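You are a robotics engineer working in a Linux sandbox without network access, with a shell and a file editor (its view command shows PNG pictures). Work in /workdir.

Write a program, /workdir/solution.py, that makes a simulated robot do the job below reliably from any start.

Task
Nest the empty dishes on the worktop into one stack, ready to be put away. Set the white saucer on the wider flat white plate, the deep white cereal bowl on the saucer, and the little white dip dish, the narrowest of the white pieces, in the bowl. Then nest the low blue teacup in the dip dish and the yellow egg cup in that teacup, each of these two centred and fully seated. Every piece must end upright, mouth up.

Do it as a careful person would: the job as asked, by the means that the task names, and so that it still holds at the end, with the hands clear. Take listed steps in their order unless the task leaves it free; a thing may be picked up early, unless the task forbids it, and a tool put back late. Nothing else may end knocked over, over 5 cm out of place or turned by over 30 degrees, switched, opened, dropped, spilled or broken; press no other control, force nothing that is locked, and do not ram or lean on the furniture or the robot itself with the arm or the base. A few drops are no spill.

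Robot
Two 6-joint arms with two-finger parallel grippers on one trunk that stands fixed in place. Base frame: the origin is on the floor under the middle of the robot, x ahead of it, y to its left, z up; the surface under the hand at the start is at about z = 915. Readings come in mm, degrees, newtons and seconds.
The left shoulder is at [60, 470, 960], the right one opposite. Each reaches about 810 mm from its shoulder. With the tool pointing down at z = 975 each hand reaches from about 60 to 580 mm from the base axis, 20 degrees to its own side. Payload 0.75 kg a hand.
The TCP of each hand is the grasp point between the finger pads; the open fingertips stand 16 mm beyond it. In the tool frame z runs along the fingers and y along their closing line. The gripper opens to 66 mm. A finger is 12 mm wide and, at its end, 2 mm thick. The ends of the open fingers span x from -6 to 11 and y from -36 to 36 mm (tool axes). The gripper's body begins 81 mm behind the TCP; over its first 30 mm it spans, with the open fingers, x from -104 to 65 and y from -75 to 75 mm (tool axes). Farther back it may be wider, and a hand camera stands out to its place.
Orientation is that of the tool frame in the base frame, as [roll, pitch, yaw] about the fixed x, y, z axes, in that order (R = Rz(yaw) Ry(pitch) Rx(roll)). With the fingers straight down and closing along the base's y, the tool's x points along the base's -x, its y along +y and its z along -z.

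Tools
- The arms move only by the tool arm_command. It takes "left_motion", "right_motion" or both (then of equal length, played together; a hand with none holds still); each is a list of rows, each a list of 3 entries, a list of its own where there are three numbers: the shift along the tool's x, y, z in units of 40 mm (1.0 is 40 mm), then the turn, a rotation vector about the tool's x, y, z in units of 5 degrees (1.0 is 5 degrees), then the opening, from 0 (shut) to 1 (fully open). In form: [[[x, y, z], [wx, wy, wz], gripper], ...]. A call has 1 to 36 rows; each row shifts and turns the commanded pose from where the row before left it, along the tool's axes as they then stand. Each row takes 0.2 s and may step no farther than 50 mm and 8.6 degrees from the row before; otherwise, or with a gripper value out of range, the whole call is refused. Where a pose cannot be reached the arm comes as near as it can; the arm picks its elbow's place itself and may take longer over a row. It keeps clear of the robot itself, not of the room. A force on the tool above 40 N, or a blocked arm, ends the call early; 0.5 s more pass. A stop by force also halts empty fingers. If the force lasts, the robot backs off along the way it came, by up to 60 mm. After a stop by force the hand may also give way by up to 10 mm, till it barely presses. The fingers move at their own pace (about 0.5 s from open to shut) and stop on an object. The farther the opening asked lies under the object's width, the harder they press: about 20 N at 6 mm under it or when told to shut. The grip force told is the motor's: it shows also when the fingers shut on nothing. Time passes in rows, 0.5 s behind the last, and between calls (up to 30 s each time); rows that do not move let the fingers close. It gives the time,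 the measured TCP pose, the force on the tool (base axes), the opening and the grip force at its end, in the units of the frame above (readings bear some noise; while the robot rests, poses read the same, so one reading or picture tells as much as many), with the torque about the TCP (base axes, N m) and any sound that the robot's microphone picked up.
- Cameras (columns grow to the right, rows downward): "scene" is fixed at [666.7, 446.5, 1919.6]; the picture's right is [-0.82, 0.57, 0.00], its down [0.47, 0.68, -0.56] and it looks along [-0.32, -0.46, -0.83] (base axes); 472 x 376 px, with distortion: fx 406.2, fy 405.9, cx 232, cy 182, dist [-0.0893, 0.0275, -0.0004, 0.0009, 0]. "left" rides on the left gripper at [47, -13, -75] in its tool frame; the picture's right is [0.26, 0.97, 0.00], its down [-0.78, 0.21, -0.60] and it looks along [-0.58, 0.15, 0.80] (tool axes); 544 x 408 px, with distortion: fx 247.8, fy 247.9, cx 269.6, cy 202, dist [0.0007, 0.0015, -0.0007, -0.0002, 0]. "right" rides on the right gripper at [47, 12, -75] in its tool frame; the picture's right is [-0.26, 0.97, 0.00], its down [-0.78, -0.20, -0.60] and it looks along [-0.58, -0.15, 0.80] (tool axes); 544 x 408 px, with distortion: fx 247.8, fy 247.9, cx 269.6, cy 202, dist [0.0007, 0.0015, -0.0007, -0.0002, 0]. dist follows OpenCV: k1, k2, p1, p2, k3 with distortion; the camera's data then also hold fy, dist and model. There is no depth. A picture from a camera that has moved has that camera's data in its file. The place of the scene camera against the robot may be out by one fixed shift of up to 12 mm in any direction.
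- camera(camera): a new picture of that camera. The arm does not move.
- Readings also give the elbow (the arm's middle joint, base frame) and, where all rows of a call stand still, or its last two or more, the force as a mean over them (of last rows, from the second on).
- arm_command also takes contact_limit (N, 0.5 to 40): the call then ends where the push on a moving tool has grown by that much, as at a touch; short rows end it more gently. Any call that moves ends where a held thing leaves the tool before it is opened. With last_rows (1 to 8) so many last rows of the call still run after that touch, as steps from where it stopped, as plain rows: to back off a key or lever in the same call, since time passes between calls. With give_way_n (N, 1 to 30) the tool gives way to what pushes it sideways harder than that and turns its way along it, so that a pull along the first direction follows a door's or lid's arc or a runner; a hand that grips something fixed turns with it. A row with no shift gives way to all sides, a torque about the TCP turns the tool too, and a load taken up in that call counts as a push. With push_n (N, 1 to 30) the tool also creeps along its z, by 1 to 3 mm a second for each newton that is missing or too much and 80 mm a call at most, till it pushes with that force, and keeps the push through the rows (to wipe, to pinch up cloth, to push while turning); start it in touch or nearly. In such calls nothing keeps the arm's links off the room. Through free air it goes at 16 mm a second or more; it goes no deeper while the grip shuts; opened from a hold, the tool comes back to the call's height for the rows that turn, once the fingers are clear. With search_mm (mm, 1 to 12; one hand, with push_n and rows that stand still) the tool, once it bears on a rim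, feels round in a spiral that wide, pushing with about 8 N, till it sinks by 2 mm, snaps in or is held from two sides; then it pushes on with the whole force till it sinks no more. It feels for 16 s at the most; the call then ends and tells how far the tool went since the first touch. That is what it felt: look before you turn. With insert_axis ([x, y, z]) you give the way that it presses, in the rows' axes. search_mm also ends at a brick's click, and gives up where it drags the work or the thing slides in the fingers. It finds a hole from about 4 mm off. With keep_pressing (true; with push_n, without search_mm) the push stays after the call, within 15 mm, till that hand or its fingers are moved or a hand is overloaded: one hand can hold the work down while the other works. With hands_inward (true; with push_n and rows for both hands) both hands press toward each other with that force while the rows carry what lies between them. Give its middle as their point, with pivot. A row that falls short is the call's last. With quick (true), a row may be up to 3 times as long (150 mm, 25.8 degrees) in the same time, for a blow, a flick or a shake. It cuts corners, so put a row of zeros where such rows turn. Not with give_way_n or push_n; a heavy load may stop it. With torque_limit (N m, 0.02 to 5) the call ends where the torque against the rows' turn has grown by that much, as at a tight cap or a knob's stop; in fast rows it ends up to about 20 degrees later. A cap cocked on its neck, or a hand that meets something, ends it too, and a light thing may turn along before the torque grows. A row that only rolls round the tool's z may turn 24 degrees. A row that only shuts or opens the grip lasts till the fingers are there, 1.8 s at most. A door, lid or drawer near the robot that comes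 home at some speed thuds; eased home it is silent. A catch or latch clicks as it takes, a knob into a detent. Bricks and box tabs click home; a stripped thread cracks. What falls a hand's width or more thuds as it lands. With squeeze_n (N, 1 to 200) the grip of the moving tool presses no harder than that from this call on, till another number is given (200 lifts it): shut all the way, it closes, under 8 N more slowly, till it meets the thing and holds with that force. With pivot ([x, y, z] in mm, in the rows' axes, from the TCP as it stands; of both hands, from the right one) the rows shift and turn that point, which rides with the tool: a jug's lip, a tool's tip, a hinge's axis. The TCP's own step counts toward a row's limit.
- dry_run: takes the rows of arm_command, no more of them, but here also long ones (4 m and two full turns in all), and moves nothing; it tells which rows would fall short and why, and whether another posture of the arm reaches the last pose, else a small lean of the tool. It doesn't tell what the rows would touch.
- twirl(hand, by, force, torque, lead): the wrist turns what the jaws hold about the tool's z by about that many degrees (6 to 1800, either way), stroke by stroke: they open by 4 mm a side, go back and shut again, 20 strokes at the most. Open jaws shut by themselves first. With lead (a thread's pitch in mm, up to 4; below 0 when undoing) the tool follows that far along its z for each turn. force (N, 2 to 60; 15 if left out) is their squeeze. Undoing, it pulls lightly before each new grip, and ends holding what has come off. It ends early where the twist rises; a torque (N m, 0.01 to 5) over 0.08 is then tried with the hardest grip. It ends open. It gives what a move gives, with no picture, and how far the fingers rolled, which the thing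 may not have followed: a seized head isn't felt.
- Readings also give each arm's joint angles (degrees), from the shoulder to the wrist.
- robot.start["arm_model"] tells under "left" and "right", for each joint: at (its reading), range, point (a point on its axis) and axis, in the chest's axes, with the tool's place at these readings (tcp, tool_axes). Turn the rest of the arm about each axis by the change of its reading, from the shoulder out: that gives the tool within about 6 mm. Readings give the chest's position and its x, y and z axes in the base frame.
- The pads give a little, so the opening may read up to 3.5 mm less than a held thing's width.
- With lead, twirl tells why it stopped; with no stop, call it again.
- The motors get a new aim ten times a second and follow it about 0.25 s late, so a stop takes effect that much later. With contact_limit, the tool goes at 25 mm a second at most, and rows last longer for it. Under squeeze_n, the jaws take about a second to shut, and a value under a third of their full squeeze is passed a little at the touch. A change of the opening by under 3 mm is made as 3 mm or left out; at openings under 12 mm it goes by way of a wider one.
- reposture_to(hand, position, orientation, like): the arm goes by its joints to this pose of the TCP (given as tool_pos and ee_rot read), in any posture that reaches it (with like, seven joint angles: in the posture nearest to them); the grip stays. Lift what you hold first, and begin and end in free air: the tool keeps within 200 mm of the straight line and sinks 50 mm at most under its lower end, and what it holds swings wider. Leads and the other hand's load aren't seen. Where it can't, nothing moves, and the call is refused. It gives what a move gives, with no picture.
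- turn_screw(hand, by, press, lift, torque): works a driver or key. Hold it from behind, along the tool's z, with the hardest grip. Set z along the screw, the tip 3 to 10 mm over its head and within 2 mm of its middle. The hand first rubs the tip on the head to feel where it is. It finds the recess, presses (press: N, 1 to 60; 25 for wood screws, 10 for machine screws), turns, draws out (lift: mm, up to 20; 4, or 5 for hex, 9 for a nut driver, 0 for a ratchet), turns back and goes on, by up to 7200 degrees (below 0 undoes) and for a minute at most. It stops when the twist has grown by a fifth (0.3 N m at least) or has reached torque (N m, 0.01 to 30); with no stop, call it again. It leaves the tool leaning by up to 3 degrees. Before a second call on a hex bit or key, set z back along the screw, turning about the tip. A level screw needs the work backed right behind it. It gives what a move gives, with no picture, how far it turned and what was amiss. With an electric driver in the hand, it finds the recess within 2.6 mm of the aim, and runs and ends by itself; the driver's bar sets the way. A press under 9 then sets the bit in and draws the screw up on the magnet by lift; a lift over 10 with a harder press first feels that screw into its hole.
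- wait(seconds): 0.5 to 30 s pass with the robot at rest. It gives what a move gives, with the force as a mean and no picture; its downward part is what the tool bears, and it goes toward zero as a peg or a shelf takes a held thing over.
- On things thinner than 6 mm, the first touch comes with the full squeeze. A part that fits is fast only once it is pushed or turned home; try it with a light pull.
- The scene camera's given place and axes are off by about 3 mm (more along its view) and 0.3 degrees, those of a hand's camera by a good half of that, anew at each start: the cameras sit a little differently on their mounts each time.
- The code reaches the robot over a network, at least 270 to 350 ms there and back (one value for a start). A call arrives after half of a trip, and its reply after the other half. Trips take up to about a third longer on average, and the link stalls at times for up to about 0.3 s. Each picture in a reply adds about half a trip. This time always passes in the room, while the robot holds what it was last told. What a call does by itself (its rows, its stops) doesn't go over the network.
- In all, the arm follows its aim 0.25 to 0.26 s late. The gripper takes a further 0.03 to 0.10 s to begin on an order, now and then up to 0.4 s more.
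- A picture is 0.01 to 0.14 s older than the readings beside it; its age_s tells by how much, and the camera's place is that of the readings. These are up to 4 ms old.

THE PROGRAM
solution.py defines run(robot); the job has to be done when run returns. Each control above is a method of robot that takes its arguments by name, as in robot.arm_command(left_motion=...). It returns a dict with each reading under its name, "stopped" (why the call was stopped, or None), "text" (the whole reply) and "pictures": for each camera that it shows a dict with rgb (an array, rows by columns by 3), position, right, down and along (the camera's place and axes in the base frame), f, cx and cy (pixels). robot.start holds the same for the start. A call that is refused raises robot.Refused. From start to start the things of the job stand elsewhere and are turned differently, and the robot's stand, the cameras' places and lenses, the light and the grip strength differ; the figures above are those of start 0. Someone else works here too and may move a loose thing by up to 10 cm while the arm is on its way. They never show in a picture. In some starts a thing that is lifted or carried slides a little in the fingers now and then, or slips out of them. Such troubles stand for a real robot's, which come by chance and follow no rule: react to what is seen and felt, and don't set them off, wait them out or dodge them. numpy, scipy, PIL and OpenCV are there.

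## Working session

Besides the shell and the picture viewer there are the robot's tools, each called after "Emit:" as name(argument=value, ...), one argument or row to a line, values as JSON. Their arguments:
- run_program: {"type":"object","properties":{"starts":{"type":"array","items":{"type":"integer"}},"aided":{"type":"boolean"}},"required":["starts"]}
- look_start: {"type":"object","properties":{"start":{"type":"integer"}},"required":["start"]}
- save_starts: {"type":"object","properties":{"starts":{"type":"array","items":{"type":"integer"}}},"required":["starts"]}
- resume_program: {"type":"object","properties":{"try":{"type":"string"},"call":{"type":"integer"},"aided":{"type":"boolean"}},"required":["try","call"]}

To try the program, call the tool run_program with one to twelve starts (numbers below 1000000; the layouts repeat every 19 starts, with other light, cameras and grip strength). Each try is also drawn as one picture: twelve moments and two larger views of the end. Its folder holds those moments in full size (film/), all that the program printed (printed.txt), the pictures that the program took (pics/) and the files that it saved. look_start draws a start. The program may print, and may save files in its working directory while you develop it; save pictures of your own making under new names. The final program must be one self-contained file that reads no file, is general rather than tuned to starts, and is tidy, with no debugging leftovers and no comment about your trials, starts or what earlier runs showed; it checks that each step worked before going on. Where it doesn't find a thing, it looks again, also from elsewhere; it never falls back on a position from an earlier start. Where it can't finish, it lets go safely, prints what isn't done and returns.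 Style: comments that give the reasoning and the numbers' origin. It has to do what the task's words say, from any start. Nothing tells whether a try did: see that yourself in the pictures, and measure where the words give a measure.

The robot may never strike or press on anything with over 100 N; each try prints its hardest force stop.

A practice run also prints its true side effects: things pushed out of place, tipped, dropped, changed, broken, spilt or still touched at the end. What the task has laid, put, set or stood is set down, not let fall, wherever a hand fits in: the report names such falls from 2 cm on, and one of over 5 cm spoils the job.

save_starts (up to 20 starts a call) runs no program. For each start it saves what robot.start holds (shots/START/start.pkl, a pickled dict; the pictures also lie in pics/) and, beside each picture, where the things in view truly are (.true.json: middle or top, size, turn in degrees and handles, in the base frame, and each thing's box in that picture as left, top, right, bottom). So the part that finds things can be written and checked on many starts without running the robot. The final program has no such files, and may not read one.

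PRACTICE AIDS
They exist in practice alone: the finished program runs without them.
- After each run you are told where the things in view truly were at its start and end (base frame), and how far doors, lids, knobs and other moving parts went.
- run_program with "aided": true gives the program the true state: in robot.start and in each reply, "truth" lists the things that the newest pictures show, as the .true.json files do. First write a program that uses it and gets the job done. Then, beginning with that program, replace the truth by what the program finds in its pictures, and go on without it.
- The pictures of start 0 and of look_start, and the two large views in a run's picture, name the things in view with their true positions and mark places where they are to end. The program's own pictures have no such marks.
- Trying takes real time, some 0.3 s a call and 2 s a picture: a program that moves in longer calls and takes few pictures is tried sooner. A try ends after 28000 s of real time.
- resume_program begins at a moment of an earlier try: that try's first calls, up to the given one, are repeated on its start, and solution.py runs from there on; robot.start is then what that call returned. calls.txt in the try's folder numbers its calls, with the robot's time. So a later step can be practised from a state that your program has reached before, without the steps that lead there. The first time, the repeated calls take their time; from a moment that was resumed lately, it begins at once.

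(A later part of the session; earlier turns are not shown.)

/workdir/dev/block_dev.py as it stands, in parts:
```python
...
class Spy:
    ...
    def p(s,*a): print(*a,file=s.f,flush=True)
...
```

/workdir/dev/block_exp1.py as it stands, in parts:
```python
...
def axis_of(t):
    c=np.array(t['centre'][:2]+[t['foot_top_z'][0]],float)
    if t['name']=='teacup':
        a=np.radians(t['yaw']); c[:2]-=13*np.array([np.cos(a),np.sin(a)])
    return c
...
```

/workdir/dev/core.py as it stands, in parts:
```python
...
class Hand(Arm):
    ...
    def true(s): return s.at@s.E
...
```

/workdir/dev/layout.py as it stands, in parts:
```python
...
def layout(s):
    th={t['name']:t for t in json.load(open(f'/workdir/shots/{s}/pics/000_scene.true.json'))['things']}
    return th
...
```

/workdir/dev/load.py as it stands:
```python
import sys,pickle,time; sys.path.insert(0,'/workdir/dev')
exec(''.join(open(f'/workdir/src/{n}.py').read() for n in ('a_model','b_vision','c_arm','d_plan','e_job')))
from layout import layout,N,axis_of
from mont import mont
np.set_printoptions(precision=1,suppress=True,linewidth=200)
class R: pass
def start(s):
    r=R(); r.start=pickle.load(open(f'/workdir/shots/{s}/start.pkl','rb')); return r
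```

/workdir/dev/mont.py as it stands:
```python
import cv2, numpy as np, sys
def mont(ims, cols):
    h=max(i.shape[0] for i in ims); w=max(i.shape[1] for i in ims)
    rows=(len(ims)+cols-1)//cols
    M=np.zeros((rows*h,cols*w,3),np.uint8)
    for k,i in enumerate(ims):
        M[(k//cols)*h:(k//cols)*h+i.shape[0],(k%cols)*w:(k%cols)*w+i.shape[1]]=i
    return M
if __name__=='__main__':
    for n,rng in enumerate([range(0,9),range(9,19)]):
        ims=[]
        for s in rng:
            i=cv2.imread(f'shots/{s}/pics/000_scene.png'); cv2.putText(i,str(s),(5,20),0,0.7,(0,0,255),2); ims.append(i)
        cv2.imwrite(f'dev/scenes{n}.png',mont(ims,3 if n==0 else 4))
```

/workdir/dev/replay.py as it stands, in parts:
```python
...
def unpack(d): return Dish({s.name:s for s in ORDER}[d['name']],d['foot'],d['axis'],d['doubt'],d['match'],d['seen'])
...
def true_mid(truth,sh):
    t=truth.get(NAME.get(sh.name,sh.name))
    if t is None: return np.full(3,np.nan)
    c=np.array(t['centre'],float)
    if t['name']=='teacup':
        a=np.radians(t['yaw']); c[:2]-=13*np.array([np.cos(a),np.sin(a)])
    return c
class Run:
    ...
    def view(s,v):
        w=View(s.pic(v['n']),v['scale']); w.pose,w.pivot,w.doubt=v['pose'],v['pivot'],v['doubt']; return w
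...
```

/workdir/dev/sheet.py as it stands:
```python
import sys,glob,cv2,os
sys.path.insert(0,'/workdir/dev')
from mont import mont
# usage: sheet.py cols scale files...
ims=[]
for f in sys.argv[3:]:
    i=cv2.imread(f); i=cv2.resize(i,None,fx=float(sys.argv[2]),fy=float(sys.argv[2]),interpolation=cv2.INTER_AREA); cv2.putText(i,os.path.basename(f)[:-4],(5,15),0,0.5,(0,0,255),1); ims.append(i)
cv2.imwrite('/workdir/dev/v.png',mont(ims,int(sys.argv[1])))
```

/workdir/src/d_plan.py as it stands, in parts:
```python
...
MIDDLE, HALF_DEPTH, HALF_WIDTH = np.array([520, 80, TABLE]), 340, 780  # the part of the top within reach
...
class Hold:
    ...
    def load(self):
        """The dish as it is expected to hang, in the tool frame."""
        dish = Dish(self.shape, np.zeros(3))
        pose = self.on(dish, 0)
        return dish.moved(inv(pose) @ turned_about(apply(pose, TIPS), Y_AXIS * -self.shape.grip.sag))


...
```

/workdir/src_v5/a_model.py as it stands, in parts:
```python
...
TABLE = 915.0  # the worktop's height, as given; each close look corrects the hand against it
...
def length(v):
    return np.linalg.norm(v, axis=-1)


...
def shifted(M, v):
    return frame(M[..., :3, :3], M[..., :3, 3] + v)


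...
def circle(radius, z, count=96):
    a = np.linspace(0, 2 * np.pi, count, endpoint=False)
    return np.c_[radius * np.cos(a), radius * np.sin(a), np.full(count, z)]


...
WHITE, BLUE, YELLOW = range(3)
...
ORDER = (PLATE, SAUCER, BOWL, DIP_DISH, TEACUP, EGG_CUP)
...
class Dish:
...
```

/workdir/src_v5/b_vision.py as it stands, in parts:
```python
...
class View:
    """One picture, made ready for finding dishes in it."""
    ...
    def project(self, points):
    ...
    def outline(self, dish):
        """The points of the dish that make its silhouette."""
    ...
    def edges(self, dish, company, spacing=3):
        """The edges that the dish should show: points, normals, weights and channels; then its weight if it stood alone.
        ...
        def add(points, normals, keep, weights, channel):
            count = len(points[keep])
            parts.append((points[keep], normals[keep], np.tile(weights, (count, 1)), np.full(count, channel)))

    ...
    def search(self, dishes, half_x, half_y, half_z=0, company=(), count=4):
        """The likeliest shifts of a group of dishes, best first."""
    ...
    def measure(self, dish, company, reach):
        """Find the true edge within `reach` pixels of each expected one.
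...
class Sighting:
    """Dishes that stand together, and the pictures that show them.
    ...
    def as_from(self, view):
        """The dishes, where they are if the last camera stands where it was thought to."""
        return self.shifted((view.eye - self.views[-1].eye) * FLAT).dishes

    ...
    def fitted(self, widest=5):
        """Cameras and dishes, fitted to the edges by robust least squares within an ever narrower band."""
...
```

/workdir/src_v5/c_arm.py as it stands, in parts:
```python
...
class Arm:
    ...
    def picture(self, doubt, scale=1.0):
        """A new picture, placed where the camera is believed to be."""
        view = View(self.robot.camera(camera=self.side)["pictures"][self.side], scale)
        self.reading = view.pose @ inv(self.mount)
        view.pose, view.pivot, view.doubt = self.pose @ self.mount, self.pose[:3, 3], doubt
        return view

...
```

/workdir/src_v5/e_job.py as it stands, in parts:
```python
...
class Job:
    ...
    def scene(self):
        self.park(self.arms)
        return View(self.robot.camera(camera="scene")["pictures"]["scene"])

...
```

View /workdir/dev/v.png

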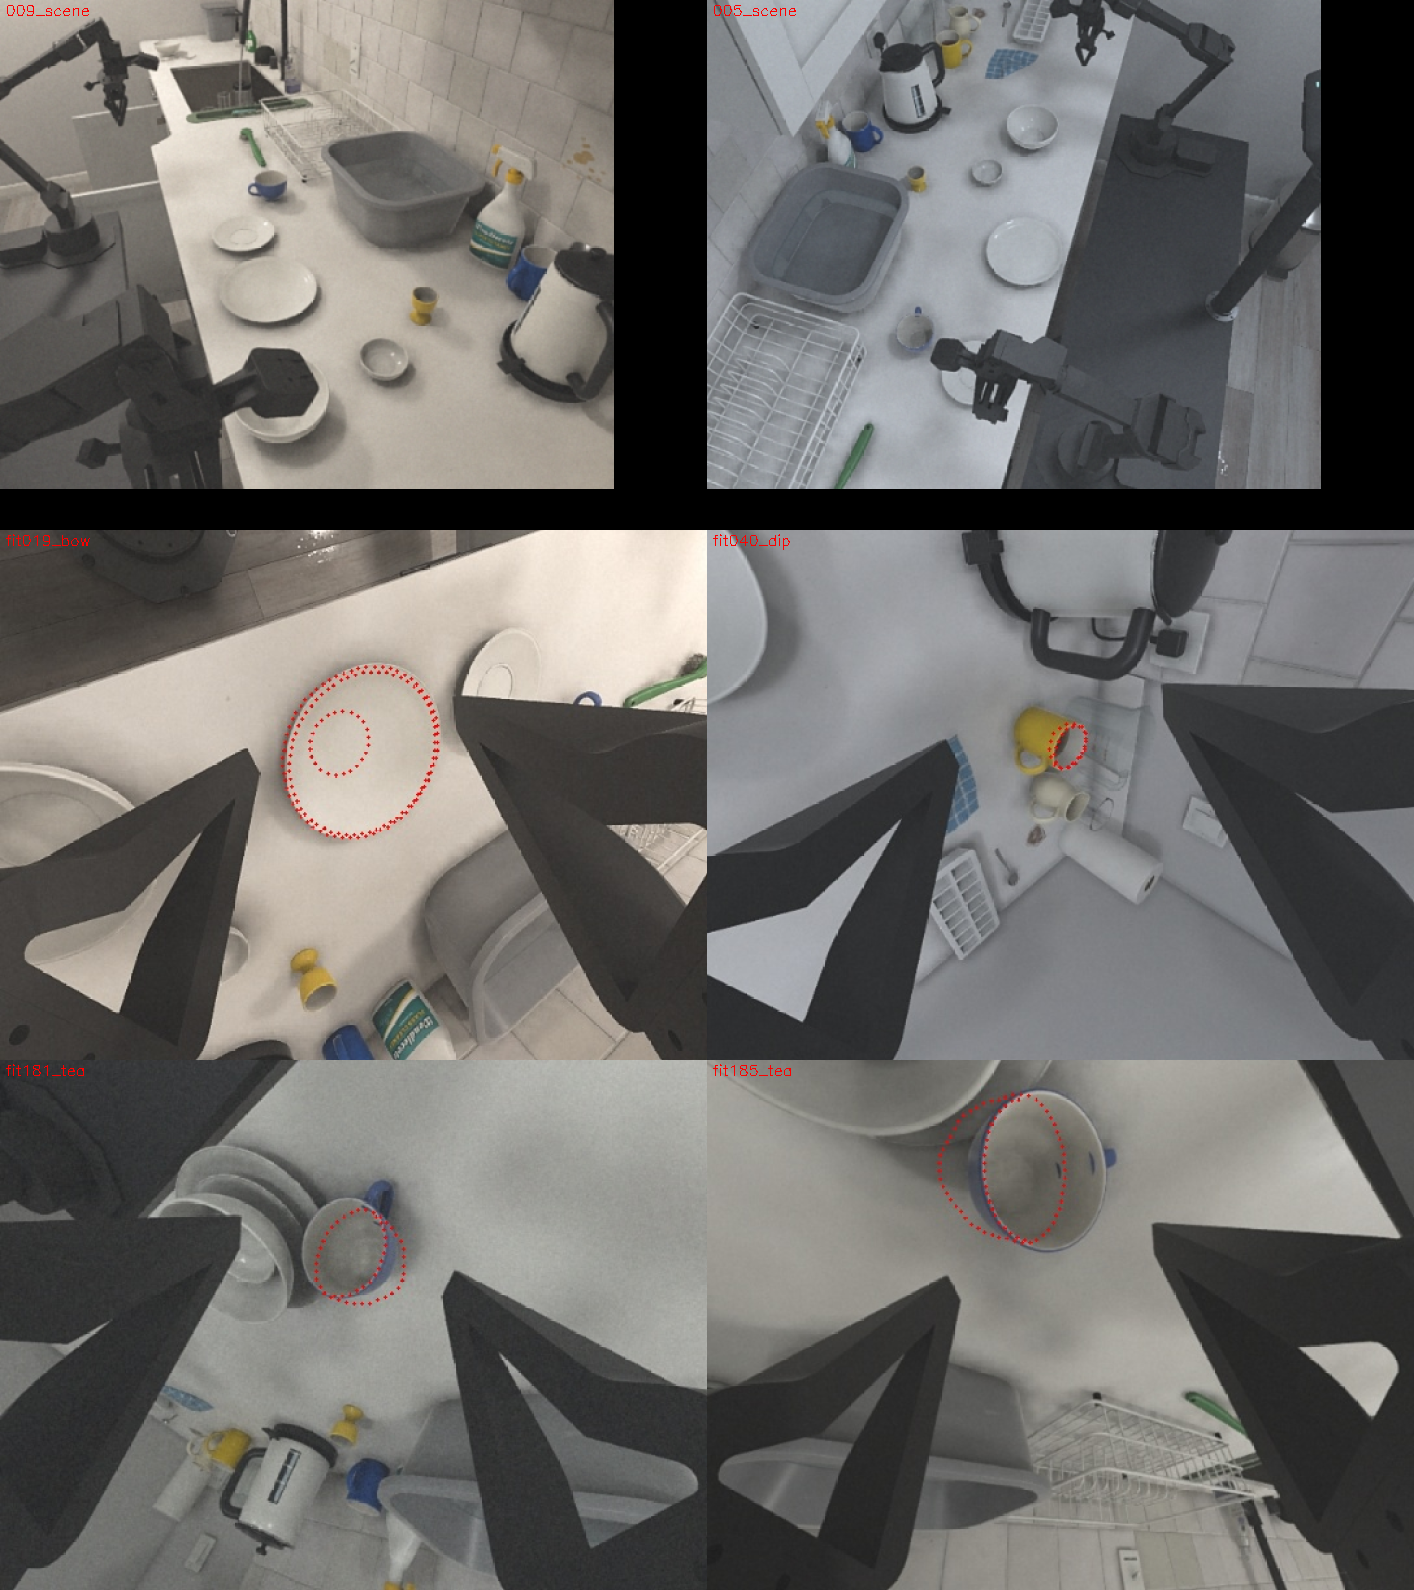

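```bash
cd /workdir; python3 - <<'E'
import json,glob,numpy as np
P=[]
for f in sorted(glob.glob('runs/0[12]*_start*/pics/000_scene.json'))+sorted(glob.glob('shots/*/pics/000_scene.json')):
    j=json.load(open(f)); P.append((f.split('/')[1].split('start')[-1],np.round(j['position']).astype(int).tolist(),round(j['f'])))
P=sorted({p[0]:p for p in P}.values(),key=lambda p:p[1][0])
print(len(P)); print(' '.join(f'{a}:{b[0]},{b[1]},{b[2]}' for a,b,c in P))
E
cat dev/replay.py dev/layout.py; ls runs | tr '\n' ' ' | cut -c1-3000; ls runs/018* | head
```

```text
78
18:-771,458,2006 75:-317,233,2007 56:-227,493,2017 15:-120,827,2024 102:-97,-395,1784 113:-97,773,1951 62:-65,-607,1720 105:42,559,1785 5:51,-601,1793 115:154,726,2164 110:192,609,1848 47:263,-524,1877 117:283,-679,1584 107:296,1214,1864 3:316,1006,1844 114:334,577,1862 101:346,544,1864 82:358,479,1816 63:363,485,1811 6:365,499,1800 78:384,-736,1758 88:393,-737,1662 38:403,-865,2176 103:421,-647,1824 10:441,695,1733 111:447,803,1552 48:448,-601,1812 73:466,-691,1625 81:467,-753,1711 7:476,563,1865 91:494,-556,1853 9:502,-593,1846 106:505,-613,1839 84:534,733,1693 66:535,-1035,1886 93:535,-738,1704 85:538,-796,1615 72:549,554,1909 43:550,597,1774 97:556,631,1865 17:563,696,1695 2:565,-832,1596 13:567,707,1573 39:571,598,1823 14:580,644,1755 79:582,766,1575 40:585,-744,1718 100:599,590,1763 104:603,-792,1605 46:619,586,1823 12:630,604,1844 99:632,1064,1813 108:632,-823,2061 109:640,-641,1793 68:642,963,1921 8:649,-722,1696 1:651,580,1813 44:663,-642,1687 0:667,446,1920 116:690,620,1832 11:692,719,1614 77:695,553,1817 95:701,620,1767 96:702,-744,1580 92:704,556,1775 98:708,756,1537 4:711,637,1745 69:731,618,1930 41:737,571,1744 74:740,631,1693 65:743,699,1646 118:747,-692,1648 16:749,620,1696 60:755,625,1684 112:768,691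,1576 64:785,598,1746 80:788,582,1759 42:798,-682,1630
from load import *
def unpack(d): return Dish({s.name:s for s in ORDER}[d['name']],d['foot'],d['axis'],d['doubt'],d['match'],d['seen'])
NAME={'plate':'side plate','bowl':'cereal bowl'}
def true_mid(truth,sh):
    t=truth.get(NAME.get(sh.name,sh.name))
    if t is None: return np.full(3,np.nan)
    c=np.array(t['centre'],float)
    if t['name']=='teacup':
        a=np.radians(t['yaw']); c[:2]-=13*np.array([np.cos(a),np.sin(a)])
    return c
class Run:
    def __init__(s,name):
        s.name=name; s.no=int(name.split('start')[1]); s.log,s.P=pickle.load(open(f'/workdir/runs/{name}/log.pkl','rb'))
    def pic(s,n):
        p=dict(s.P[n]); p['rgb']=cv2.imdecode(p['rgb'],1); return p
    def view(s,v):
        w=View(s.pic(v['n']),v['scale']); w.pose,w.pivot,w.doubt=v['pose'],v['pivot'],v['doubt']; return w
def draw(found,name):
    view=found.views[-1]; D=found.dishes; im=view.picture['rgb'][:,:,::-1].copy()
    for x in D:
        for u in (view.project(view.edges(x,D,6*view.scale)[0])+.5)/view.scale-.5: cv2.circle(im,tuple(np.rint(u).astype(int).tolist()),1,(0,0,255) if x is D[-1] else (0,160,0),-1)
    cv2.imwrite(name,im)
import json,numpy as np,sys,pickle
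sys.path.insert(0,'/workdir/dev')
from vis0 import axis_of,RIM
N=['side plate','saucer','cereal bowl','dip dish','teacup','egg cup']
def layout(s):
    th={t['name']:t for t in json.load(open(f'/workdir/shots/{s}/pics/000_scene.true.json'))['things']}
    return th
if __name__=='__main__':
  for s in range(19):
    th=layout(s); S=pickle.load(open(f'shots/{s}/start.pkl','rb'))
    line=f'{s:2d} '
    P=[axis_of(th[n]) for n in N]
    for n,p in zip(N,P):
        d=[np.hypot(p[0]-60,p[1]-y) for y in (470,-470)]
        line+=f'| {p[0]:.0f},{p[1]:4.0f} L{d[0]:4.0f} R{d[1]:4.0f}'
    g=min(np.linalg.norm(P[i]-P[j])-RIM[N[i]][0]-RIM[N[j]][0] for i in range(6) for j in range(i))
    print(line,f'gap {g:.0f}')
002_start0 003_start0 004_start0 005_start21 005_start23 005_start26 005_start28 005_start31 005_start34 005_start36 005_start37 006_start0 007_start18 008_start18 009_start0 010_start0 011_start10 011_start13 011_start18 012_start18 013_start10 013_start13 013_start18 014_start10 014_start13 014_start18 015_start10 015_start13 015_start18 016_start38 016_start39 016_start40 016_start41 016_start42 016_start43 016_start44 016_start45 016_start46 016_start47 016_start48 016_start56 017_start60 017_start62 017_start63 017_start64 017_start65 017_start66 017_start68 017_start69 017_start72 017_start73 017_start74 017_start75 018_start66 019_start63 020_start77 020_start78 020_start79 020_start80 020_start81 020_start82 020_start84 020_start85 020_start88 020_start91 020_start92 020_start93 021_start100 021_start101 021_start102 021_start103 021_start104 021_start105 021_start106 021_start95 021_start96 021_start97 021_start98 021_start99 022_start107 022_start108 022_start109 022_start110 022_start111 022_start112 022_start113 022_start114 022_start115 022_start116 022_start117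 022_start118 
calls.txt
film
film.png
fit010_dip.jpg
fit012_tea.jpg
fit014_egg.jpg
fit018_tea.jpg
fit024_tea.jpg
fit028_tea.jpg
fit030_tea.jpg
```

Emit:
save_starts(
  starts=[200,201,202,203,204,205,206,207,208,209,210,211,212,213,214,215,216,217,218,219],
)

```text
shots/200: start.pkl, pics/000_scene.true.json, pics/000_right.true.json, pics/000_left.true.json
shots/201: start.pkl, pics/000_scene.true.json, pics/000_right.true.json, pics/000_left.true.json
shots/202: start.pkl, pics/000_scene.true.json, pics/000_right.true.json, pics/000_left.true.json
shots/203: start.pkl, pics/000_scene.true.json, pics/000_right.true.json, pics/000_left.true.json
shots/204: start.pkl, pics/000_scene.true.json, pics/000_right.true.json, pics/000_left.true.json
shots/205: start.pkl, pics/000_scene.true.json, pics/000_right.true.json, pics/000_left.true.json
shots/206: start.pkl, pics/000_scene.true.json, pics/000_right.true.json, pics/000_left.true.json
shots/207: start.pkl, pics/000_scene.true.json, pics/000_right.true.json, pics/000_left.true.json
shots/208: start.pkl, pics/000_scene.true.json, pics/000_right.true.json, pics/000_left.true.json
shots/209: start.pkl, pics/000_scene.true.json, pics/000_right.true.json, pics/000_left.true.json
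shots/210: start.pkl, pics/000_scene.true.json, pics/000_right.true.json, pics/000_left.true.json
shots/211: start.pkl, pics/000_scene.true.json, pics/000_right.true.json, pics/000_left.true.json
shots/212: start.pkl, pics/000_scene.true.json, pics/000_right.true.json, pics/000_left.true.json
shots/213: start.pkl, pics/000_scene.true.json, pics/000_right.true.json, pics/000_left.true.json
shots/214: start.pkl, pics/000_scene.true.json, pics/000_right.true.json, pics/000_left.true.json
shots/215: start.pkl, pics/000_scene.true.json, pics/000_right.true.json, pics/000_left.true.json
shots/216: start.pkl, pics/000_scene.true.json, pics/000_right.true.json, pics/000_left.true.json
shots/217: start.pkl, pics/000_scene.true.json, pics/000_right.true.json, pics/000_left.true.json
shots/218: start.pkl, pics/000_scene.true.json, pics/000_right.true.json, pics/000_left.true.json
shots/219: start.pkl, pics/000_scene.true.json, pics/000_right.true.json, pics/000_left.true.json
```

Emit:
save_starts(
  starts=[220,221,222,223,224,225,226,227,228,229,230,231,232,233,234,235,236,237,238,239],
)

```text
shots/220: start.pkl, pics/000_scene.true.json, pics/000_right.true.json, pics/000_left.true.json
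shots/221: start.pkl, pics/000_scene.true.json, pics/000_right.true.json, pics/000_left.true.json
shots/222: start.pkl, pics/000_scene.true.json, pics/000_right.true.json, pics/000_left.true.json
shots/223: start.pkl, pics/000_scene.true.json, pics/000_right.true.json, pics/000_left.true.json
shots/224: start.pkl, pics/000_scene.true.json, pics/000_right.true.json, pics/000_left.true.json
shots/225: start.pkl, pics/000_scene.true.json, pics/000_right.true.json, pics/000_left.true.json
shots/226: start.pkl, pics/000_scene.true.json, pics/000_right.true.json, pics/000_left.true.json
shots/227: start.pkl, pics/000_scene.true.json, pics/000_right.true.json, pics/000_left.true.json
shots/228: start.pkl, pics/000_scene.true.json, pics/000_right.true.json, pics/000_left.true.json
shots/229: start.pkl, pics/000_scene.true.json, pics/000_right.true.json, pics/000_left.true.json
shots/230: start.pkl, pics/000_scene.true.json, pics/000_right.true.json, pics/000_left.true.json
shots/231: start.pkl, pics/000_scene.true.json, pics/000_right.true.json, pics/000_left.true.json
shots/232: start.pkl, pics/000_scene.true.json, pics/000_right.true.json, pics/000_left.true.json
shots/233: start.pkl, pics/000_scene.true.json, pics/000_right.true.json, pics/000_left.true.json
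shots/234: start.pkl, pics/000_scene.true.json, pics/000_right.true.json, pics/000_left.true.json
shots/235: start.pkl, pics/000_scene.true.json, pics/000_right.true.json, pics/000_left.true.json
shots/236: start.pkl, pics/000_scene.true.json, pics/000_right.true.json, pics/000_left.true.json
shots/237: start.pkl, pics/000_scene.true.json, pics/000_right.true.json, pics/000_left.true.json
shots/238: start.pkl, pics/000_scene.true.json, pics/000_right.true.json, pics/000_left.true.json
shots/239: start.pkl, pics/000_scene.true.json, pics/000_right.true.json, pics/000_left.true.json
```

Emit:
save_starts(
  starts=[240,241,242,243,244,245,246,247,248,249,250,251,252,253,254,255,256,257,258,259],
)

```text
shots/240: start.pkl, pics/000_scene.true.json, pics/000_right.true.json, pics/000_left.true.json
shots/241: start.pkl, pics/000_scene.true.json, pics/000_right.true.json, pics/000_left.true.json
shots/242: start.pkl, pics/000_scene.true.json, pics/000_right.true.json, pics/000_left.true.json
shots/243: start.pkl, pics/000_scene.true.json, pics/000_right.true.json, pics/000_left.true.json
shots/244: start.pkl, pics/000_scene.true.json, pics/000_right.true.json, pics/000_left.true.json
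shots/245: start.pkl, pics/000_scene.true.json, pics/000_right.true.json, pics/000_left.true.json
shots/246: start.pkl, pics/000_scene.true.json, pics/000_right.true.json, pics/000_left.true.json
shots/247: start.pkl, pics/000_scene.true.json, pics/000_right.true.json, pics/000_left.true.json
shots/248: start.pkl, pics/000_scene.true.json, pics/000_right.true.json, pics/000_left.true.json
shots/249: start.pkl, pics/000_scene.true.json, pics/000_right.true.json, pics/000_left.true.json
shots/250: start.pkl, pics/000_scene.true.json, pics/000_right.true.json, pics/000_left.true.json
shots/251: start.pkl, pics/000_scene.true.json, pics/000_right.true.json, pics/000_left.true.json
shots/252: start.pkl, pics/000_scene.true.json, pics/000_right.true.json, pics/000_left.true.json
shots/253: start.pkl, pics/000_scene.true.json, pics/000_right.true.json, pics/000_left.true.json
shots/254: start.pkl, pics/000_scene.true.json, pics/000_right.true.json, pics/000_left.true.json
shots/255: start.pkl, pics/000_scene.true.json, pics/000_right.true.json, pics/000_left.true.json
shots/256: start.pkl, pics/000_scene.true.json, pics/000_right.true.json, pics/000_left.true.json
shots/257: start.pkl, pics/000_scene.true.json, pics/000_right.true.json, pics/000_left.true.json
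shots/258: start.pkl, pics/000_scene.true.json, pics/000_right.true.json, pics/000_left.true.json
shots/259: start.pkl, pics/000_scene.true.json, pics/000_right.true.json, pics/000_left.true.json
```

```bash
cd /workdir; python3 dev/layout.py; python3 dev/sheet.py 4 0.75 $(for s in 18 15 5; do echo shots/$s/pics/000_scene.png; done) $(for r in 017_start75 016_start56 021_start102 022_start113 017_start62 021_start105 022_start110 017_start72 022_start107; do ls runs/$r/pics/*scene.png | sed -n 2p; done)
```

```text
 0 | 312,-138 L 658 R 417| 435, 256 L 432 R 817| 364,-496 L1013 R 305| 497,-333 L 914 R 458| 497,  75 L 589 R 698| 666,-251 L 942 R 644 gap 74
 1 | 321,  39 L 504 R 572| 345, 379 L 299 R 896| 409,-341 L 883 R 372| 490,-172 L 773 R 523| 497, 339 L 456 R 920| 664, -84 L 820 R 717 gap 39
 2 | 408, -22 L 603 R 567| 315, 353 L 281 R 862| 386,-251 L 791 R 393| 577,-387 L1001 R 524| 439, 167 L 485 R 742| 674,-140 L 866 R 697 gap 49
 3 | 470,  11 L 615 R 632| 472, 218 L 483 R 802| 401,-270 L 815 R 395| 598,-242 L 892 R 584| 595, 374 L 544 R 999| 727,-163 L 920 R 734 gap 32
 4 | 449,  23 L 593 R 628| 402, 337 L 367 R 876| 402,-330 L 870 R 370| 669,-256 L 948 R 646| 584, 288 L 555 R 922| 695,-107 L 858 R 731 gap 70
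 5 | 304, 105 L 439 R 625| 286, 313 L 275 R 815| 363,-138 L 679 R 449| 564, -50 L 724 R 656| 497, 214 L 506 R 811| 661,-106 L 832 R 703 gap 34
 6 | 407,  -8 L 591 R 578| 338, 231 L 367 R 754| 377,-322 L 853 R 350| 541,-315 L 921 R 505| 502, 276 L 483 R 867| 685, -81 L 833 R 736 gap 47
 7 | 416,-102 L 674 R 512| 489, 351 L 445 R 926| 391,-316 L 853 R 365| 560,-372 L 979 R 510| 555, 194 L 567 R 828| 687,-178 L 902 R 692 gap 40
 8 | 480, -80 L 692 R 573| 381, 340 L 346 R 871| 373,-407 L 931 R 319| 624,-369 L1011 R 573| 584, 123 L 628 R 791| 541,-224 L 844 R 540 gap 31
 9 | 480,-180 L 774 R 510| 326, 157 L 411 R 681| 400,-392 L 927 R 349| 604,-377 L1007 R 552| 570,   8 L 688 R 699| 771,-242 L1006 R 747 gap 52
10 | 358, -91 L 635 R 482| 297, 235 L 334 R 744| 339,-372 L 887 R 296| 524,-287 L 888 R 499| 474, 166 L 514 R 759| 652,-301 L 972 R 616 gap 61
11 | 420, -58 L 639 R 547| 321, 223 L 359 R 741| 324,-408 L 917 R 271| 576,-309 L 934 R 541| 506, 281 L 484 R 873| 614,-157 L 837 R 636 gap 76
12 | 530,-130 L 762 R 580| 530, 224 L 530 R 838| 401,-328 L 868 R 369| 654,-334 L1000 R 609| 592,  49 L 678 R 743| 730,-209 L 954 R 719 gap 46
13 | 352,  55 L 507 R 601| 273, 283 L 283 R 783| 346,-208 L 736 R 388| 547,-148 L 787 R 584| 510, 260 L 496 R 858| 537,  47 L 638 R 703 gap 60
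14 | 379, -50 L 610 R 527| 358, 306 L 340 R 831| 365,-399 L 921 R 313| 546,-321 L 928 R 508| 530, 176 L 554 R 799| 685,-157 L 885 R 699 gap 80
15 | 365,  49 L 520 R 602| 327, 396 L 277 R 906| 358,-320 L 844 R 334| 556,-112 L 765 R 612| 513, 285 L 489 R 880| 672, -54 L 806 R 740 gap 62
16 | 378,  28 L 545 R 591| 396, 325 L 366 R 863| 349,-231 L 758 R 375| 546,-284 L 897 R 520| 590, 185 L 601 R 842| 720,-155 L 909 R 731 gap 86
17 | 463, 114 L 538 R 710| 345, 342 L 312 R 861| 368,-183 L 722 R 421| 549, -81 L 737 R 625| 539, 285 L 513 R 893| 670, -63 L 810 R 733 gap 44
18 | 373, 362 L 331 R 889| 287, 715 L 334 R1207| 306,  68 L 471 R 592| 531,  85 L 608 R 728| 510, 640 L 482 R1198| 634, 278 L 605 R 943 gap 108
```

View /workdir/dev/v.png

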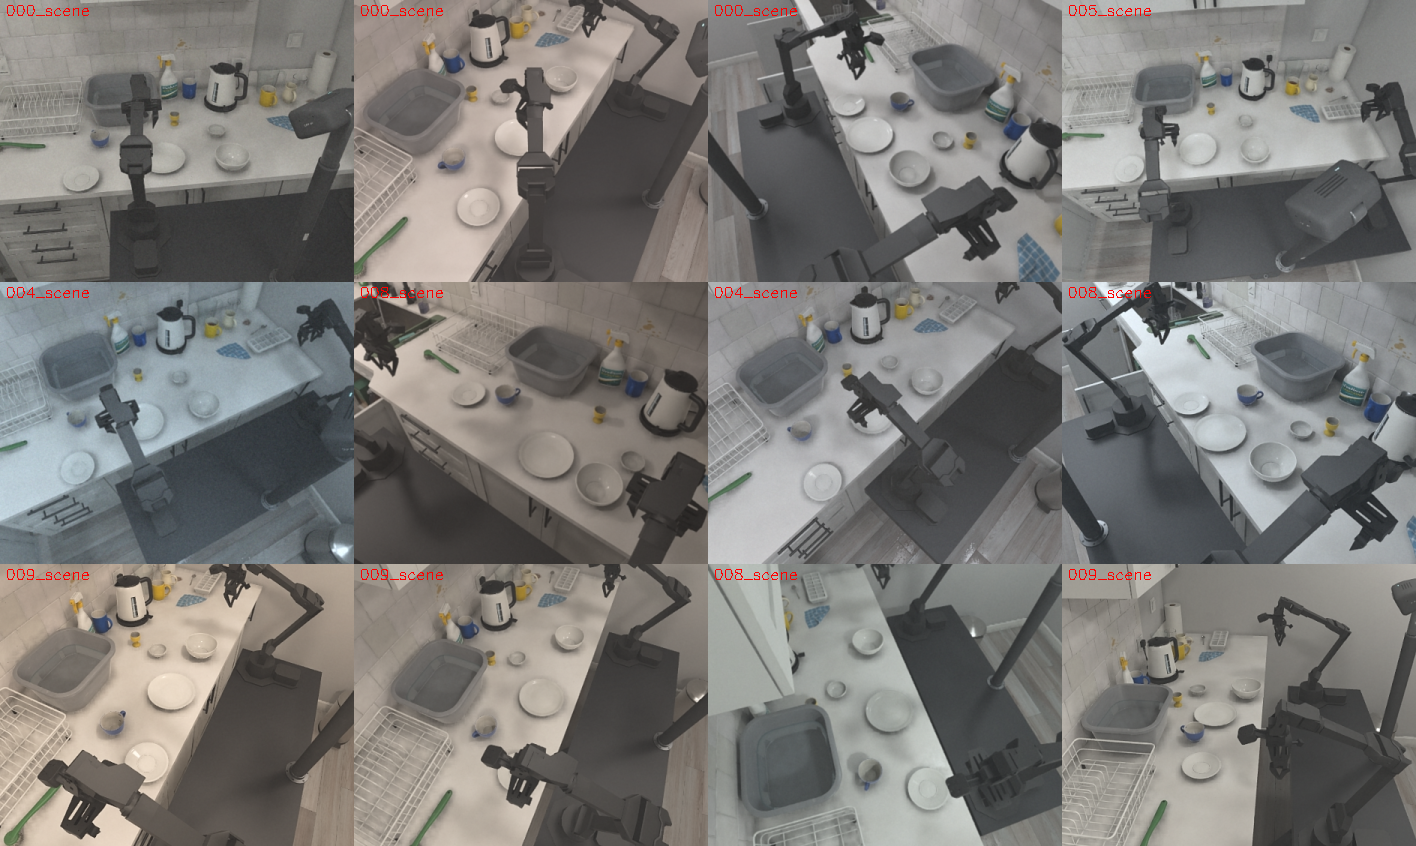

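```bash
cd /workdir/dev; cat > tident.py <<'E'
"""candidate fits (true and false) in scene and hand pictures -> ident_*.pkl"""
from replay import *
import glob,json,os
from multiprocessing import Pool
def readpic(f):
    p=json.load(open(f[:-4]+'.json')); p['rgb']=cv2.imread(f)[:,:,::-1]; return p
def scene_files():
    F=[(f'/workdir/shots/{s}/pics/000_scene.png',s) for s in [*range(19),*range(200,260)]]
    for d in sorted(glob.glob('/workdir/runs/0[12]*_start*')):
        if d.split('/')[-1][:3] in ('016','017','020','021','022'):
            f=sorted(glob.glob(d+'/pics/*scene.png')); F.append((f[1],int(d.split('start')[1])))
    return F
def one_scene(a):
    f,no=a; view=View(readpic(f)); th=layout(no%19); out=[]
    for sh,n in zip(ORDER,N):
        dishes=[Dish(sh,MIDDLE)]; true=Dish(sh,np.r_[axis_of(th[n])[:2],TABLE])
        for shift in view.search(dishes,HALF_DEPTH,HALF_WIDTH,count=6):
            fit=Sighting([view.shifted(-shift)],dishes).fitted(3); d=fit.as_from(view)[0]
            out.append(dict(f=f,no=no,shape=sh.name,err=length((d.foot-true.foot)[:2]),at=d.foot,dish=pack(fit.dishes[0]),pose=fit.views[0].pose,vis=view.measure(true,[true],2)[-1]))
    return out
def pack(d): return dict(name=d.shape.name,foot=d.foot,axis=d.axis,doubt=d.doubt,match=d.match,seen=d.seen)
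def one_hand(name):
    r=Run(name); out=[]; done=set()
    for e in r.log:
        if e['tag']!='exam' or not e['given'] or e['n'] in done or len(e['found'])>1 or e['n']>60: continue
        done.add(e['n']); view=r.view(e['given'][0]); spot=unpack(e['given'][1][0]).foot
        for sh in ORDER:
            dishes=[Dish(sh,np.r_[spot[:2],TABLE])]; tm=true_mid(e['truth'],sh)
            for shift in view.search(dishes,260,260,0,dishes,3):
                fit=Sighting([view.shifted(-shift)],dishes).fitted(); d=fit.as_from(view)[0]
                if d.match>.55 and d.seen>.15:
                    out.append(dict(run=name,n=e['n'],shape=sh.name,err=length((d.foot-tm)[:2]),at=d.foot,dish=pack(fit.dishes[0]),pose=fit.views[0].pose,given=e['given'][0],
                                    others={s.name:length((d.foot-true_mid(e['truth'],s))[:2]) for s in ORDER}))
    return out
if __name__=='__main__':
    cv2.setNumThreads(1)
    with Pool(2) as p:
        t=time.time()
        if sys.argv[1]=='scene': out=sum(p.map(one_scene,scene_files(),1),[])
        else: out=sum(p.map(one_hand,[d.split('/')[-1] for k in ('020','022') for d in sorted(glob.glob(f'/workdir/runs/{k}_*'))],1),[])
        pickle.dump(out,open(f'ident_{sys.argv[1]}.pkl','wb')); print(len(out),time.time()-t)
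E
export OMP_NUM_THREADS=1 OPENBLAS_NUM_THREADS=1; python3 tident.py scene; python3 tident.py hand
```

```text
1219 328.97672963142395Traceback (most recent call last):
  File "/workdir/dev/tident.py", line 39, in <module>
    if sys.argv[1]=='scene': out=sum(p.map(one_scene,scene_files(),1),[])
                                                     ~~~~~~~~~~~^^
  File "/workdir/dev/tident.py", line 11, in scene_files
    f=sorted(glob.glob(d+'/pics/*scene.png')); F.append((f[1],int(d.split('start')[1])))
                                                         ~^^^
IndexError: list index out of range
```

```bash
cd /workdir/dev; sed -i "s/F.append((f\[1\],int/F.append((f[min(1,len(f)-1)],int/" tident.py; export OMP_NUM_THREADS=1 OPENBLAS_NUM_THREADS=1; python3 tident.py scene; cat > tident2.py <<'E'
from tident import *
H=pickle.load(open('ident_hand.pkl','rb'))
for sh in ORDER:
    T=[h for h in H if h['shape']==sh.name and h['err']<28]
    # best per picture
    best={}
    for h in T:
        k=(h['run'],h['n'])
        if k not in best or h['dish']['match']>best[k]['dish']['match']: best[k]=h
    m=np.array([h['dish']['match'] for h in best.values() if h['dish']['seen']>.5])
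    F={}
    for h in H:
        if h['shape']==sh.name and h['err']>60 and h['dish']['match']*min(h['dish']['seen']/.4,1)>.7: F[(h['run'],h['n'],*(h['at'][:2]//40))]=h
    print(sh.name,len(m),'true pct 5/25/50',np.percentile(m,[5,25,50]).round(2).tolist(),'false',len(F))
    for h in sorted(F.values(),key=lambda h:-h['dish']['match'])[:12]:
        o=min(h['others'].items(),key=lambda kv:kv[1])
        print('    ',h['run'],h['n'],f"{h['dish']['match']:.2f}/{h['dish']['seen']:.1f}",h['at'][:2].round(),o[0],round(o[1]))
E
python3 tident2.py
```

```text
plate 52 true pct 5/25/50 [0.73, 0.91, 1.0] false 16
     022_start108 17 1.10/0.4 [ 326. -279.] bowl 74
     020_start79 24 1.05/0.4 [ 385. -265.] bowl 17
     020_start77 18 1.05/0.4 [ 446. -373.] bowl 49
     022_start112 18 1.04/0.4 [ 347. -207.] bowl 32
     020_start84 16 1.04/0.4 [ 360. -455.] bowl 49
     020_start82 19 1.03/0.5 [ 382. -349.] bowl 27
     022_start117 34 0.89/0.4 [ 927. -116.] egg cup 206
     020_start92 19 0.86/0.9 [ 378. -181.] bowl 58
     020_start78 29 0.80/0.6 [ 414. -195.] bowl 63
     020_start81 21 0.80/1.0 [ 408. -105.] bowl 56
     020_start80 20 0.79/0.4 [ 948. -224.] egg cup 279
     022_start111 19 0.75/1.0 [ 380. -197.] bowl 46
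saucer 42 true pct 5/25/50 [0.89, 1.04, 1.07] false 2
     022_start115 29 0.77/0.4 [ 427. -346.] bowl 19
     022_start110 15 0.77/0.4 [972. -54.] egg cup 300
bowl 31 true pct 5/25/50 [1.02, 1.07, 1.12] false 33
     022_start111 11 0.94/0.5 [385.  92.] plate 64
     020_start85 18 0.90/0.5 [ 486. -221.] plate 41
     020_start85 20 0.88/0.6 [ 416. -241.] plate 88
     020_start93 11 0.85/0.5 [461. 166.] plate 52
     020_start88 11 0.84/0.6 [503. -69.] plate 67
     022_start107 11 0.84/0.6 [503. -70.] plate 66
     020_start81 13 0.81/0.8 [291. 153.] plate 50
     022_start117 24 0.80/0.5 [439.  82.] plate 77
     022_start108 13 0.80/0.9 [339.  90.] plate 37
     022_start108 11 0.79/0.5 [344. 122.] plate 67
     022_start112 20 0.79/0.7 [425.  17.] plate 104
     022_start115 8 0.79/0.9 [305.  74.] plate 39
dip dish 73 true pct 5/25/50 [0.79, 0.89, 1.02] false 25
     022_start108 11 1.02/1.0 [490. 259.] teacup 20
     020_start78 34 0.85/1.0 [427. 168.] teacup 12
     022_start117 47 0.82/1.0 [613. 380.] teacup 20
     022_start115 36 0.80/1.0 [ 857. -759.] bowl 612
     022_start115 19 0.79/1.0 [ 876. -813.] bowl 664
     020_start85 11 0.79/1.0 [572.  10.] teacup 3
     022_start113 13 0.78/0.8 [909. 320.] egg cup 278
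     020_start85 16 0.77/1.0 [1033. -398.] egg cup 305
     022_start115 40 0.77/1.0 [ 808. -645.] bowl 501
     020_start79 14 0.77/1.0 [597. 376.] teacup 3
     020_start81 11 0.76/1.0 [489. 222.] teacup 12
     022_start110 45 0.76/1.0 [522. 270.] teacup 17
teacup 50 true pct 5/25/50 [0.78, 0.87, 0.98] false 2
     020_start81 19 0.76/1.0 [ 891. -137.] egg cup 232
     020_start85 16 0.71/1.0 [1001. -387.] egg cup 272
egg cup 68 true pct 5/25/50 [0.78, 0.92, 1.01] false 0Traceback (most recent call last):
  File "/workdir/dev/tident.py", line 39, in <module>
    if sys.argv[1]=='scene': out=sum(p.map(one_scene,scene_files(),1),[])
                                                     ~~~~~~~~~~~^^
  File "/workdir/dev/tident.py", line 11, in scene_files
    f=sorted(glob.glob(d+'/pics/*scene.png')); F.append((f[min(1,len(f)-1)],int(d.split('start')[1])))
                                                         ~^^^^^^^^^^^^^^^^^
IndexError: list index out of range
```

```bash
cd /workdir/dev; sed -i "s/; F.append((f\[min(1,len(f)-1)\],int(d.split('start')\[1\])))/; F+=[(x,int(d.split('start')[1])) for x in f[1:2]]/" tident.py; export OMP_NUM_THREADS=1 OPENBLAS_NUM_THREADS=1; python3 tident.py scene; cat > tident3.py <<'E'
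from tident import *
S=pickle.load(open('ident_scene.pkl','rb'))
G={}
for s in S: G.setdefault((s['f'],s['shape']),[]).append(s)
ev=lambda s:s['dish']['match']*np.sqrt(s['dish']['seen'])
for sh in ORDER:
    n=0; bad=[]; tm=[]
    for (f,name),c in G.items():
        if name!=sh.name: continue
        vis=c[0]['vis'][1]/max(c[0]['vis'][2],1)
        if vis<.6: continue
        n+=1; c=[s for s in c if (abs(s['at']-MIDDLE)[:2]<[340,780]).all()]
        t=max([s for s in c if s['err']<35],key=ev,default=None); w=max([s for s in c if s['err']>=35],key=ev,default=None)
        if t: tm.append(ev(t))
        if not t or w and ev(w)>ev(t)-.05:
            th=layout(c[0]['no']%19); o=min(((length((w['at']-axis_of(th[k]))[:2]),k) for k in N))
            bad.append(f"   {f.split('/')[3]} vis{vis:.1f} true {ev(t) if t else 0:.2f} false {ev(w):.2f} {w['at'][:2].round()} {o[1] if o[0]<120 else ''}")
    print(sh.name,n,'true pct',np.percentile(tm,[2,10,50]).round(2).tolist(),len(bad)); print(*bad[:14],sep='\n')
E
python3 tident3.py
```

```text
4968 146.0151402950287
plate 137 true pct [0.76, 0.85, 0.93] 1
   022_start113 vis0.7 true 0.00 false 0.55 [313.  19.] cereal bowl
saucer 134 true pct [0.75, 0.81, 0.95] 8
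   2 vis1.0 true 0.00 false 0.85 [305. 390.] saucer
   204 vis0.7 true 0.00 false 0.76 [ 355. -388.] cereal bowl
   214 vis1.0 true 0.85 false 0.83 [ 373. -112.] cereal bowl
   241 vis0.8 true 0.84 false 0.90 [ 336. -195.] cereal bowl
   242 vis1.0 true 0.78 false 0.75 [ 349. -383.] cereal bowl
   016_start44 vis0.9 true 0.75 false 0.72 [ 356. -299.] cereal bowl
   020_start91 vis1.0 true 0.89 false 0.85 [ 345. -301.] cereal bowl
   021_start103 vis1.0 true 0.75 false 0.71 [ 369. -401.] cereal bowl
bowl 136 true pct [0.74, 0.82, 0.92] 5
   205 vis0.6 true 0.73 false 0.71 [334. 401.] saucer
   211 vis1.0 true 0.75 false 0.70 [338. 276.] saucer
   245 vis0.8 true 0.00 false 0.62 [368. 301.] saucer
   017_start65 vis1.0 true 0.91 false 0.94 [ 359. -442.] cereal bowl
   020_start78 vis0.7 true 0.67 false 0.72 [325. 282.] saucer
dip dish 137 true pct [0.64, 0.74, 0.85] 53
   3 vis1.0 true 0.77 false 0.81 [607. 340.] teacup
   5 vis1.0 true 0.77 false 0.84 [522. 264.] teacup
   7 vis1.0 true 0.78 false 0.77 [561. 181.] teacup
   9 vis1.0 true 0.87 false 0.85 [570.  44.] teacup
   12 vis1.0 true 0.73 false 0.77 [589.  25.] teacup
   15 vis0.8 true 0.00 false 0.65 [ 577. -562.] 
   17 vis1.0 true 0.83 false 0.80 [535. 266.] teacup
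   18 vis1.0 true 0.72 false 0.68 [578. 653.] teacup
   204 vis1.0 true 0.86 false 0.85 [528. 229.] teacup
   206 vis1.0 true 0.81 false 0.78 [ 650. -574.] 
   208 vis0.7 true 0.00 false 0.58 [ 249. -626.] 
   211 vis1.0 true 0.87 false 0.82 [427. 235.] teacup
   216 vis1.0 true 0.67 false 0.84 [562. 154.] teacup
   217 vis1.0 true 0.79 false 0.81 [579. 188.] teacup
teacup 138 true pct [0.76, 0.82, 0.95] 2
   258 vis1.0 true 0.78 false 0.78 [509. 316.] teacup
   017_start75 vis0.7 true 0.00 false 0.39 [ 554. -291.] 
egg cup 137 true pct [0.33, 0.56, 0.9] 4
   205 vis1.0 true 0.31 false 0.62 [ 766. -673.] 
   210 vis1.0 true 0.59 false 0.57 [ 749. -667.] 
   017_start72 vis1.0 true 0.22 false 0.43 [ 711. -619.] 
   021_start97 vis1.0 true 0.46 false 0.43 [ 721. -669.] 
```

```bash
cd /workdir/dev; cat > tident4.py <<'E'
from tident import *
def feats(view,d):
    hull=view.project(view.outline(d)).astype(np.float32)
    m=cv2.fillConvexPoly(np.zeros((view.rows,view.columns),np.uint8),np.rint(hull).astype(np.int32),1)
    ins=(cv2.dilate(m,np.ones((3,3),np.uint8))>0)&~view.blind
    col=np.maximum(view.channels[BLUE],view.channels[YELLOW]); col=cv2.GaussianBlur(col,(0,0),1)
    r=np.sqrt(max(m.sum(),1)/np.pi)
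    dist=cv2.distanceTransform(1-m,cv2.DIST_L2,3)
    px=length(d.top-view.eye)/view.focal
    band=(dist>3)&(dist<3+25/px)&~view.blind
    sharp,broad=(cv2.GaussianBlur(view.channels[WHITE],(0,0),s) for s in (1,2))
    busy=abs(sharp-broad)>1.5
    f=lambda x,k:x[k].mean() if k.any() else 0
    return f(col>3,ins),f(busy,band),f(col>3,band),r
if __name__=='__main__':
  S=pickle.load(open('ident_scene.pkl','rb')); H=pickle.load(open('ident_hand.pkl','rb'))
  V={}; runs={}
  for s in S:
    if s['f'] not in V: V={s['f']:View(readpic(s['f']))}
    v=V[s['f']]; v.pose=s['pose']; s['feat']=feats(v,unpack(s['dish']))
  for s in H:
    if s['run'] not in runs: runs={s['run']:Run(s['run'])}
    k=(s['run'],s['n'])
    if k not in V: V={k:runs[s['run']].view(s['given'])}
    v=V[k]; v.pose=s['pose']; s['feat']=feats(v,unpack(s['dish']))
  ev=lambda s:s['dish']['match']*np.sqrt(s['dish']['seen'])
  for name,D in (('scene',S),('hand',H)):
    for sh in ORDER:
        T=np.array([s['feat'] for s in D if s['shape']==sh.name and s['err']<30 and ev(s)>.7])
        def clutter(s):
            th=layout(s.get('no',0)%19) if 'no' in s else None
            return (min(s['others'].values()) if th is None else min(length((s['at']-axis_of(th[k]))[:2]) for k in N))>110
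        F=np.array([s['feat'] for s in D if s['shape']==sh.name and s['err']>60 and ev(s)>.55 and clutter(s)]).reshape(-1,4)
        C=np.array([s['feat'] for s in D if s['shape']==sh.name and s['err']>60 and ev(s)>.6 and not clutter(s)]).reshape(-1,4)
        p=lambda X,q:np.percentile(X[:,:3],q,axis=0).T.round(2).tolist() if len(X) else ''
        print(name,sh.name,'T',len(T),p(T,[50,95,100]),'\n     clutter',len(F),p(F,[5,25,50]),'\n     dishes',len(C),p(C,[5,25,50]))
  pickle.dump(S,open('ident_scene.pkl','wb')); pickle.dump(H,open('ident_hand.pkl','wb'))
E
python3 tident4.py
```

```text
scene plate T 150 [[0.0, 0.0, 0.03], [0.27, 0.44, 0.58], [0.0, 0.04, 0.17]] 
     clutter 88 [[0.0, 0.0, 0.0], [0.28, 0.34, 0.43], [0.0, 0.0, 0.0]] 
     dishes 8 [[0.0, 0.0, 0.0], [0.2, 0.2, 0.28], [0.0, 0.0, 0.0]]
scene saucer T 131 [[0.0, 0.0, 0.09], [0.3, 0.54, 0.56], [0.0, 0.0, 0.3]] 
     clutter 121 [[0.0, 0.0, 0.0], [0.25, 0.32, 0.4], [0.0, 0.0, 0.0]] 
     dishes 141 [[0.0, 0.0, 0.0], [0.16, 0.27, 0.33], [0.0, 0.0, 0.0]]
scene bowl T 168 [[0.0, 0.0, 0.0], [0.22, 0.35, 0.61], [0.0, 0.0, 0.0]] 
     clutter 72 [[0.0, 0.0, 0.0], [0.25, 0.33, 0.46], [0.0, 0.0, 0.01]] 
     dishes 138 [[0.0, 0.0, 0.0], [0.1, 0.17, 0.24], [0.0, 0.0, 0.0]]
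scene dip dish T 142 [[0.0, 0.0, 0.0], [0.16, 0.23, 0.29], [0.0, 0.0, 0.01]] 
     clutter 202 [[0.0, 0.0, 0.18], [0.21, 0.26, 0.39], [0.0, 0.0, 0.1]] 
     dishes 146 [[0.0, 0.07, 0.11], [0.18, 0.23, 0.3], [0.0, 0.04, 0.09]]
scene teacup T 268 [[0.27, 0.4, 0.44], [0.21, 0.44, 0.51], [0.02, 0.04, 0.06]] 
     clutter 25 [[0.37, 0.39, 0.43], [0.41, 0.44, 0.49], [0.15, 0.23, 0.29]] 
     dishes 0 
scene egg cup T 144 [[0.47, 0.62, 0.77], [0.18, 0.35, 0.53], [0.1, 0.12, 0.18]] 
     clutter 9 [[0.72, 0.75, 0.78], [0.68, 0.7, 0.72], [0.5, 0.5, 0.55]] 
     dishes 0 
hand plate T 86 [[0.0, 0.0, 0.66], [0.07, 0.26, 0.39], [0.0, 0.01, 0.06]] 
     clutter 6 [[0.0, 0.0, 0.0], [0.19, 0.29, 0.57], [0.0, 0.0, 0.0]] 
     dishes 32 [[0.0, 0.0, 0.0], [0.02, 0.05, 0.09], [0.0, 0.0, 0.0]]
hand saucer T 84 [[0.0, 0.0, 0.05], [0.08, 0.19, 0.24], [0.0, 0.01, 0.07]] 
     clutter 33 [[0.0, 0.0, 0.0], [0.26, 0.35, 0.43], [0.0, 0.0, 0.0]] 
     dishes 2 [[0.0, 0.0, 0.0], [0.16, 0.17, 0.19], [0.0, 0.0, 0.0]]
hand bowl T 63 [[0.0, 0.0, 0.02], [0.08, 0.15, 0.17], [0.0, 0.0, 0.21]] 
     clutter 33 [[0.0, 0.0, 0.0], [0.21, 0.37, 0.51], [0.0, 0.0, 0.0]] 
     dishes 40 [[0.0, 0.0, 0.0], [0.02, 0.04, 0.06], [0.0, 0.0, 0.0]]
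hand dip dish T 122 [[0.0, 0.0, 0.03], [0.06, 0.19, 0.26], [0.0, 0.06, 0.09]] 
     clutter 59 [[0.0, 0.0, 0.0], [0.17, 0.23, 0.44], [0.0, 0.0, 0.09]] 
     dishes 52 [[0.05, 0.08, 0.13], [0.12, 0.19, 0.22], [0.08, 0.16, 0.2]]
hand teacup T 130 [[0.32, 0.51, 0.57], [0.15, 0.22, 0.26], [0.02, 0.07, 0.08]] 
     clutter 7 [[0.55, 0.57, 0.57], [0.2, 0.2, 0.24], [0.24, 0.25, 0.25]] 
     dishes 0 
hand egg cup T 160 [[0.58, 0.77, 0.83], [0.16, 0.35, 0.53], [0.14, 0.25, 0.26]] 
     clutter 0  
     dishes 0 
```

```bash
cd /workdir/dev; cat > tident5.py <<'E'
from tident import *
S=pickle.load(open('ident_scene.pkl','rb')); ims=[]
ev=lambda s:s['dish']['match']*np.sqrt(s['dish']['seen'])
G={}
for s in S:
    if s['shape']=='egg cup' and s['err']<35 and (s['f'] not in G or ev(s)>ev(G[s['f']])): G[s['f']]=s
for s in sorted(G.values(),key=ev)[:14]+sorted(G.values(),key=ev)[70:72]:
    v=View(readpic(s['f'])); v.pose=s['pose']; d=unpack(s['dish']); u=np.rint(v.project(d.middle)).astype(int)
    im=np.pad(v.picture['rgb'][:,:,::-1],((20,20),(20,20),(0,0)))[u[1]:u[1]+40,u[0]:u[0]+40]; im=cv2.resize(im,None,fx=6,fy=6,interpolation=cv2.INTER_NEAREST)
    pts,nr,w,ch,_=v.edges(d,[d])
    for p,c in zip(v.project(pts),ch): cv2.circle(im,tuple(np.rint((p-u+20.5)*6).astype(int).tolist()),2,(0,0,255) if c else (0,160,0),-1)
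    cv2.putText(im,f"{s['f'].split('/')[3]} {d.match:.2f}/{d.seen:.1f}",(3,14),0,.45,(0,0,255),1); ims.append(im)
cv2.imwrite('v.png',mont(ims,4))
E
python3 tident5.py
```

```text
(no output)
```

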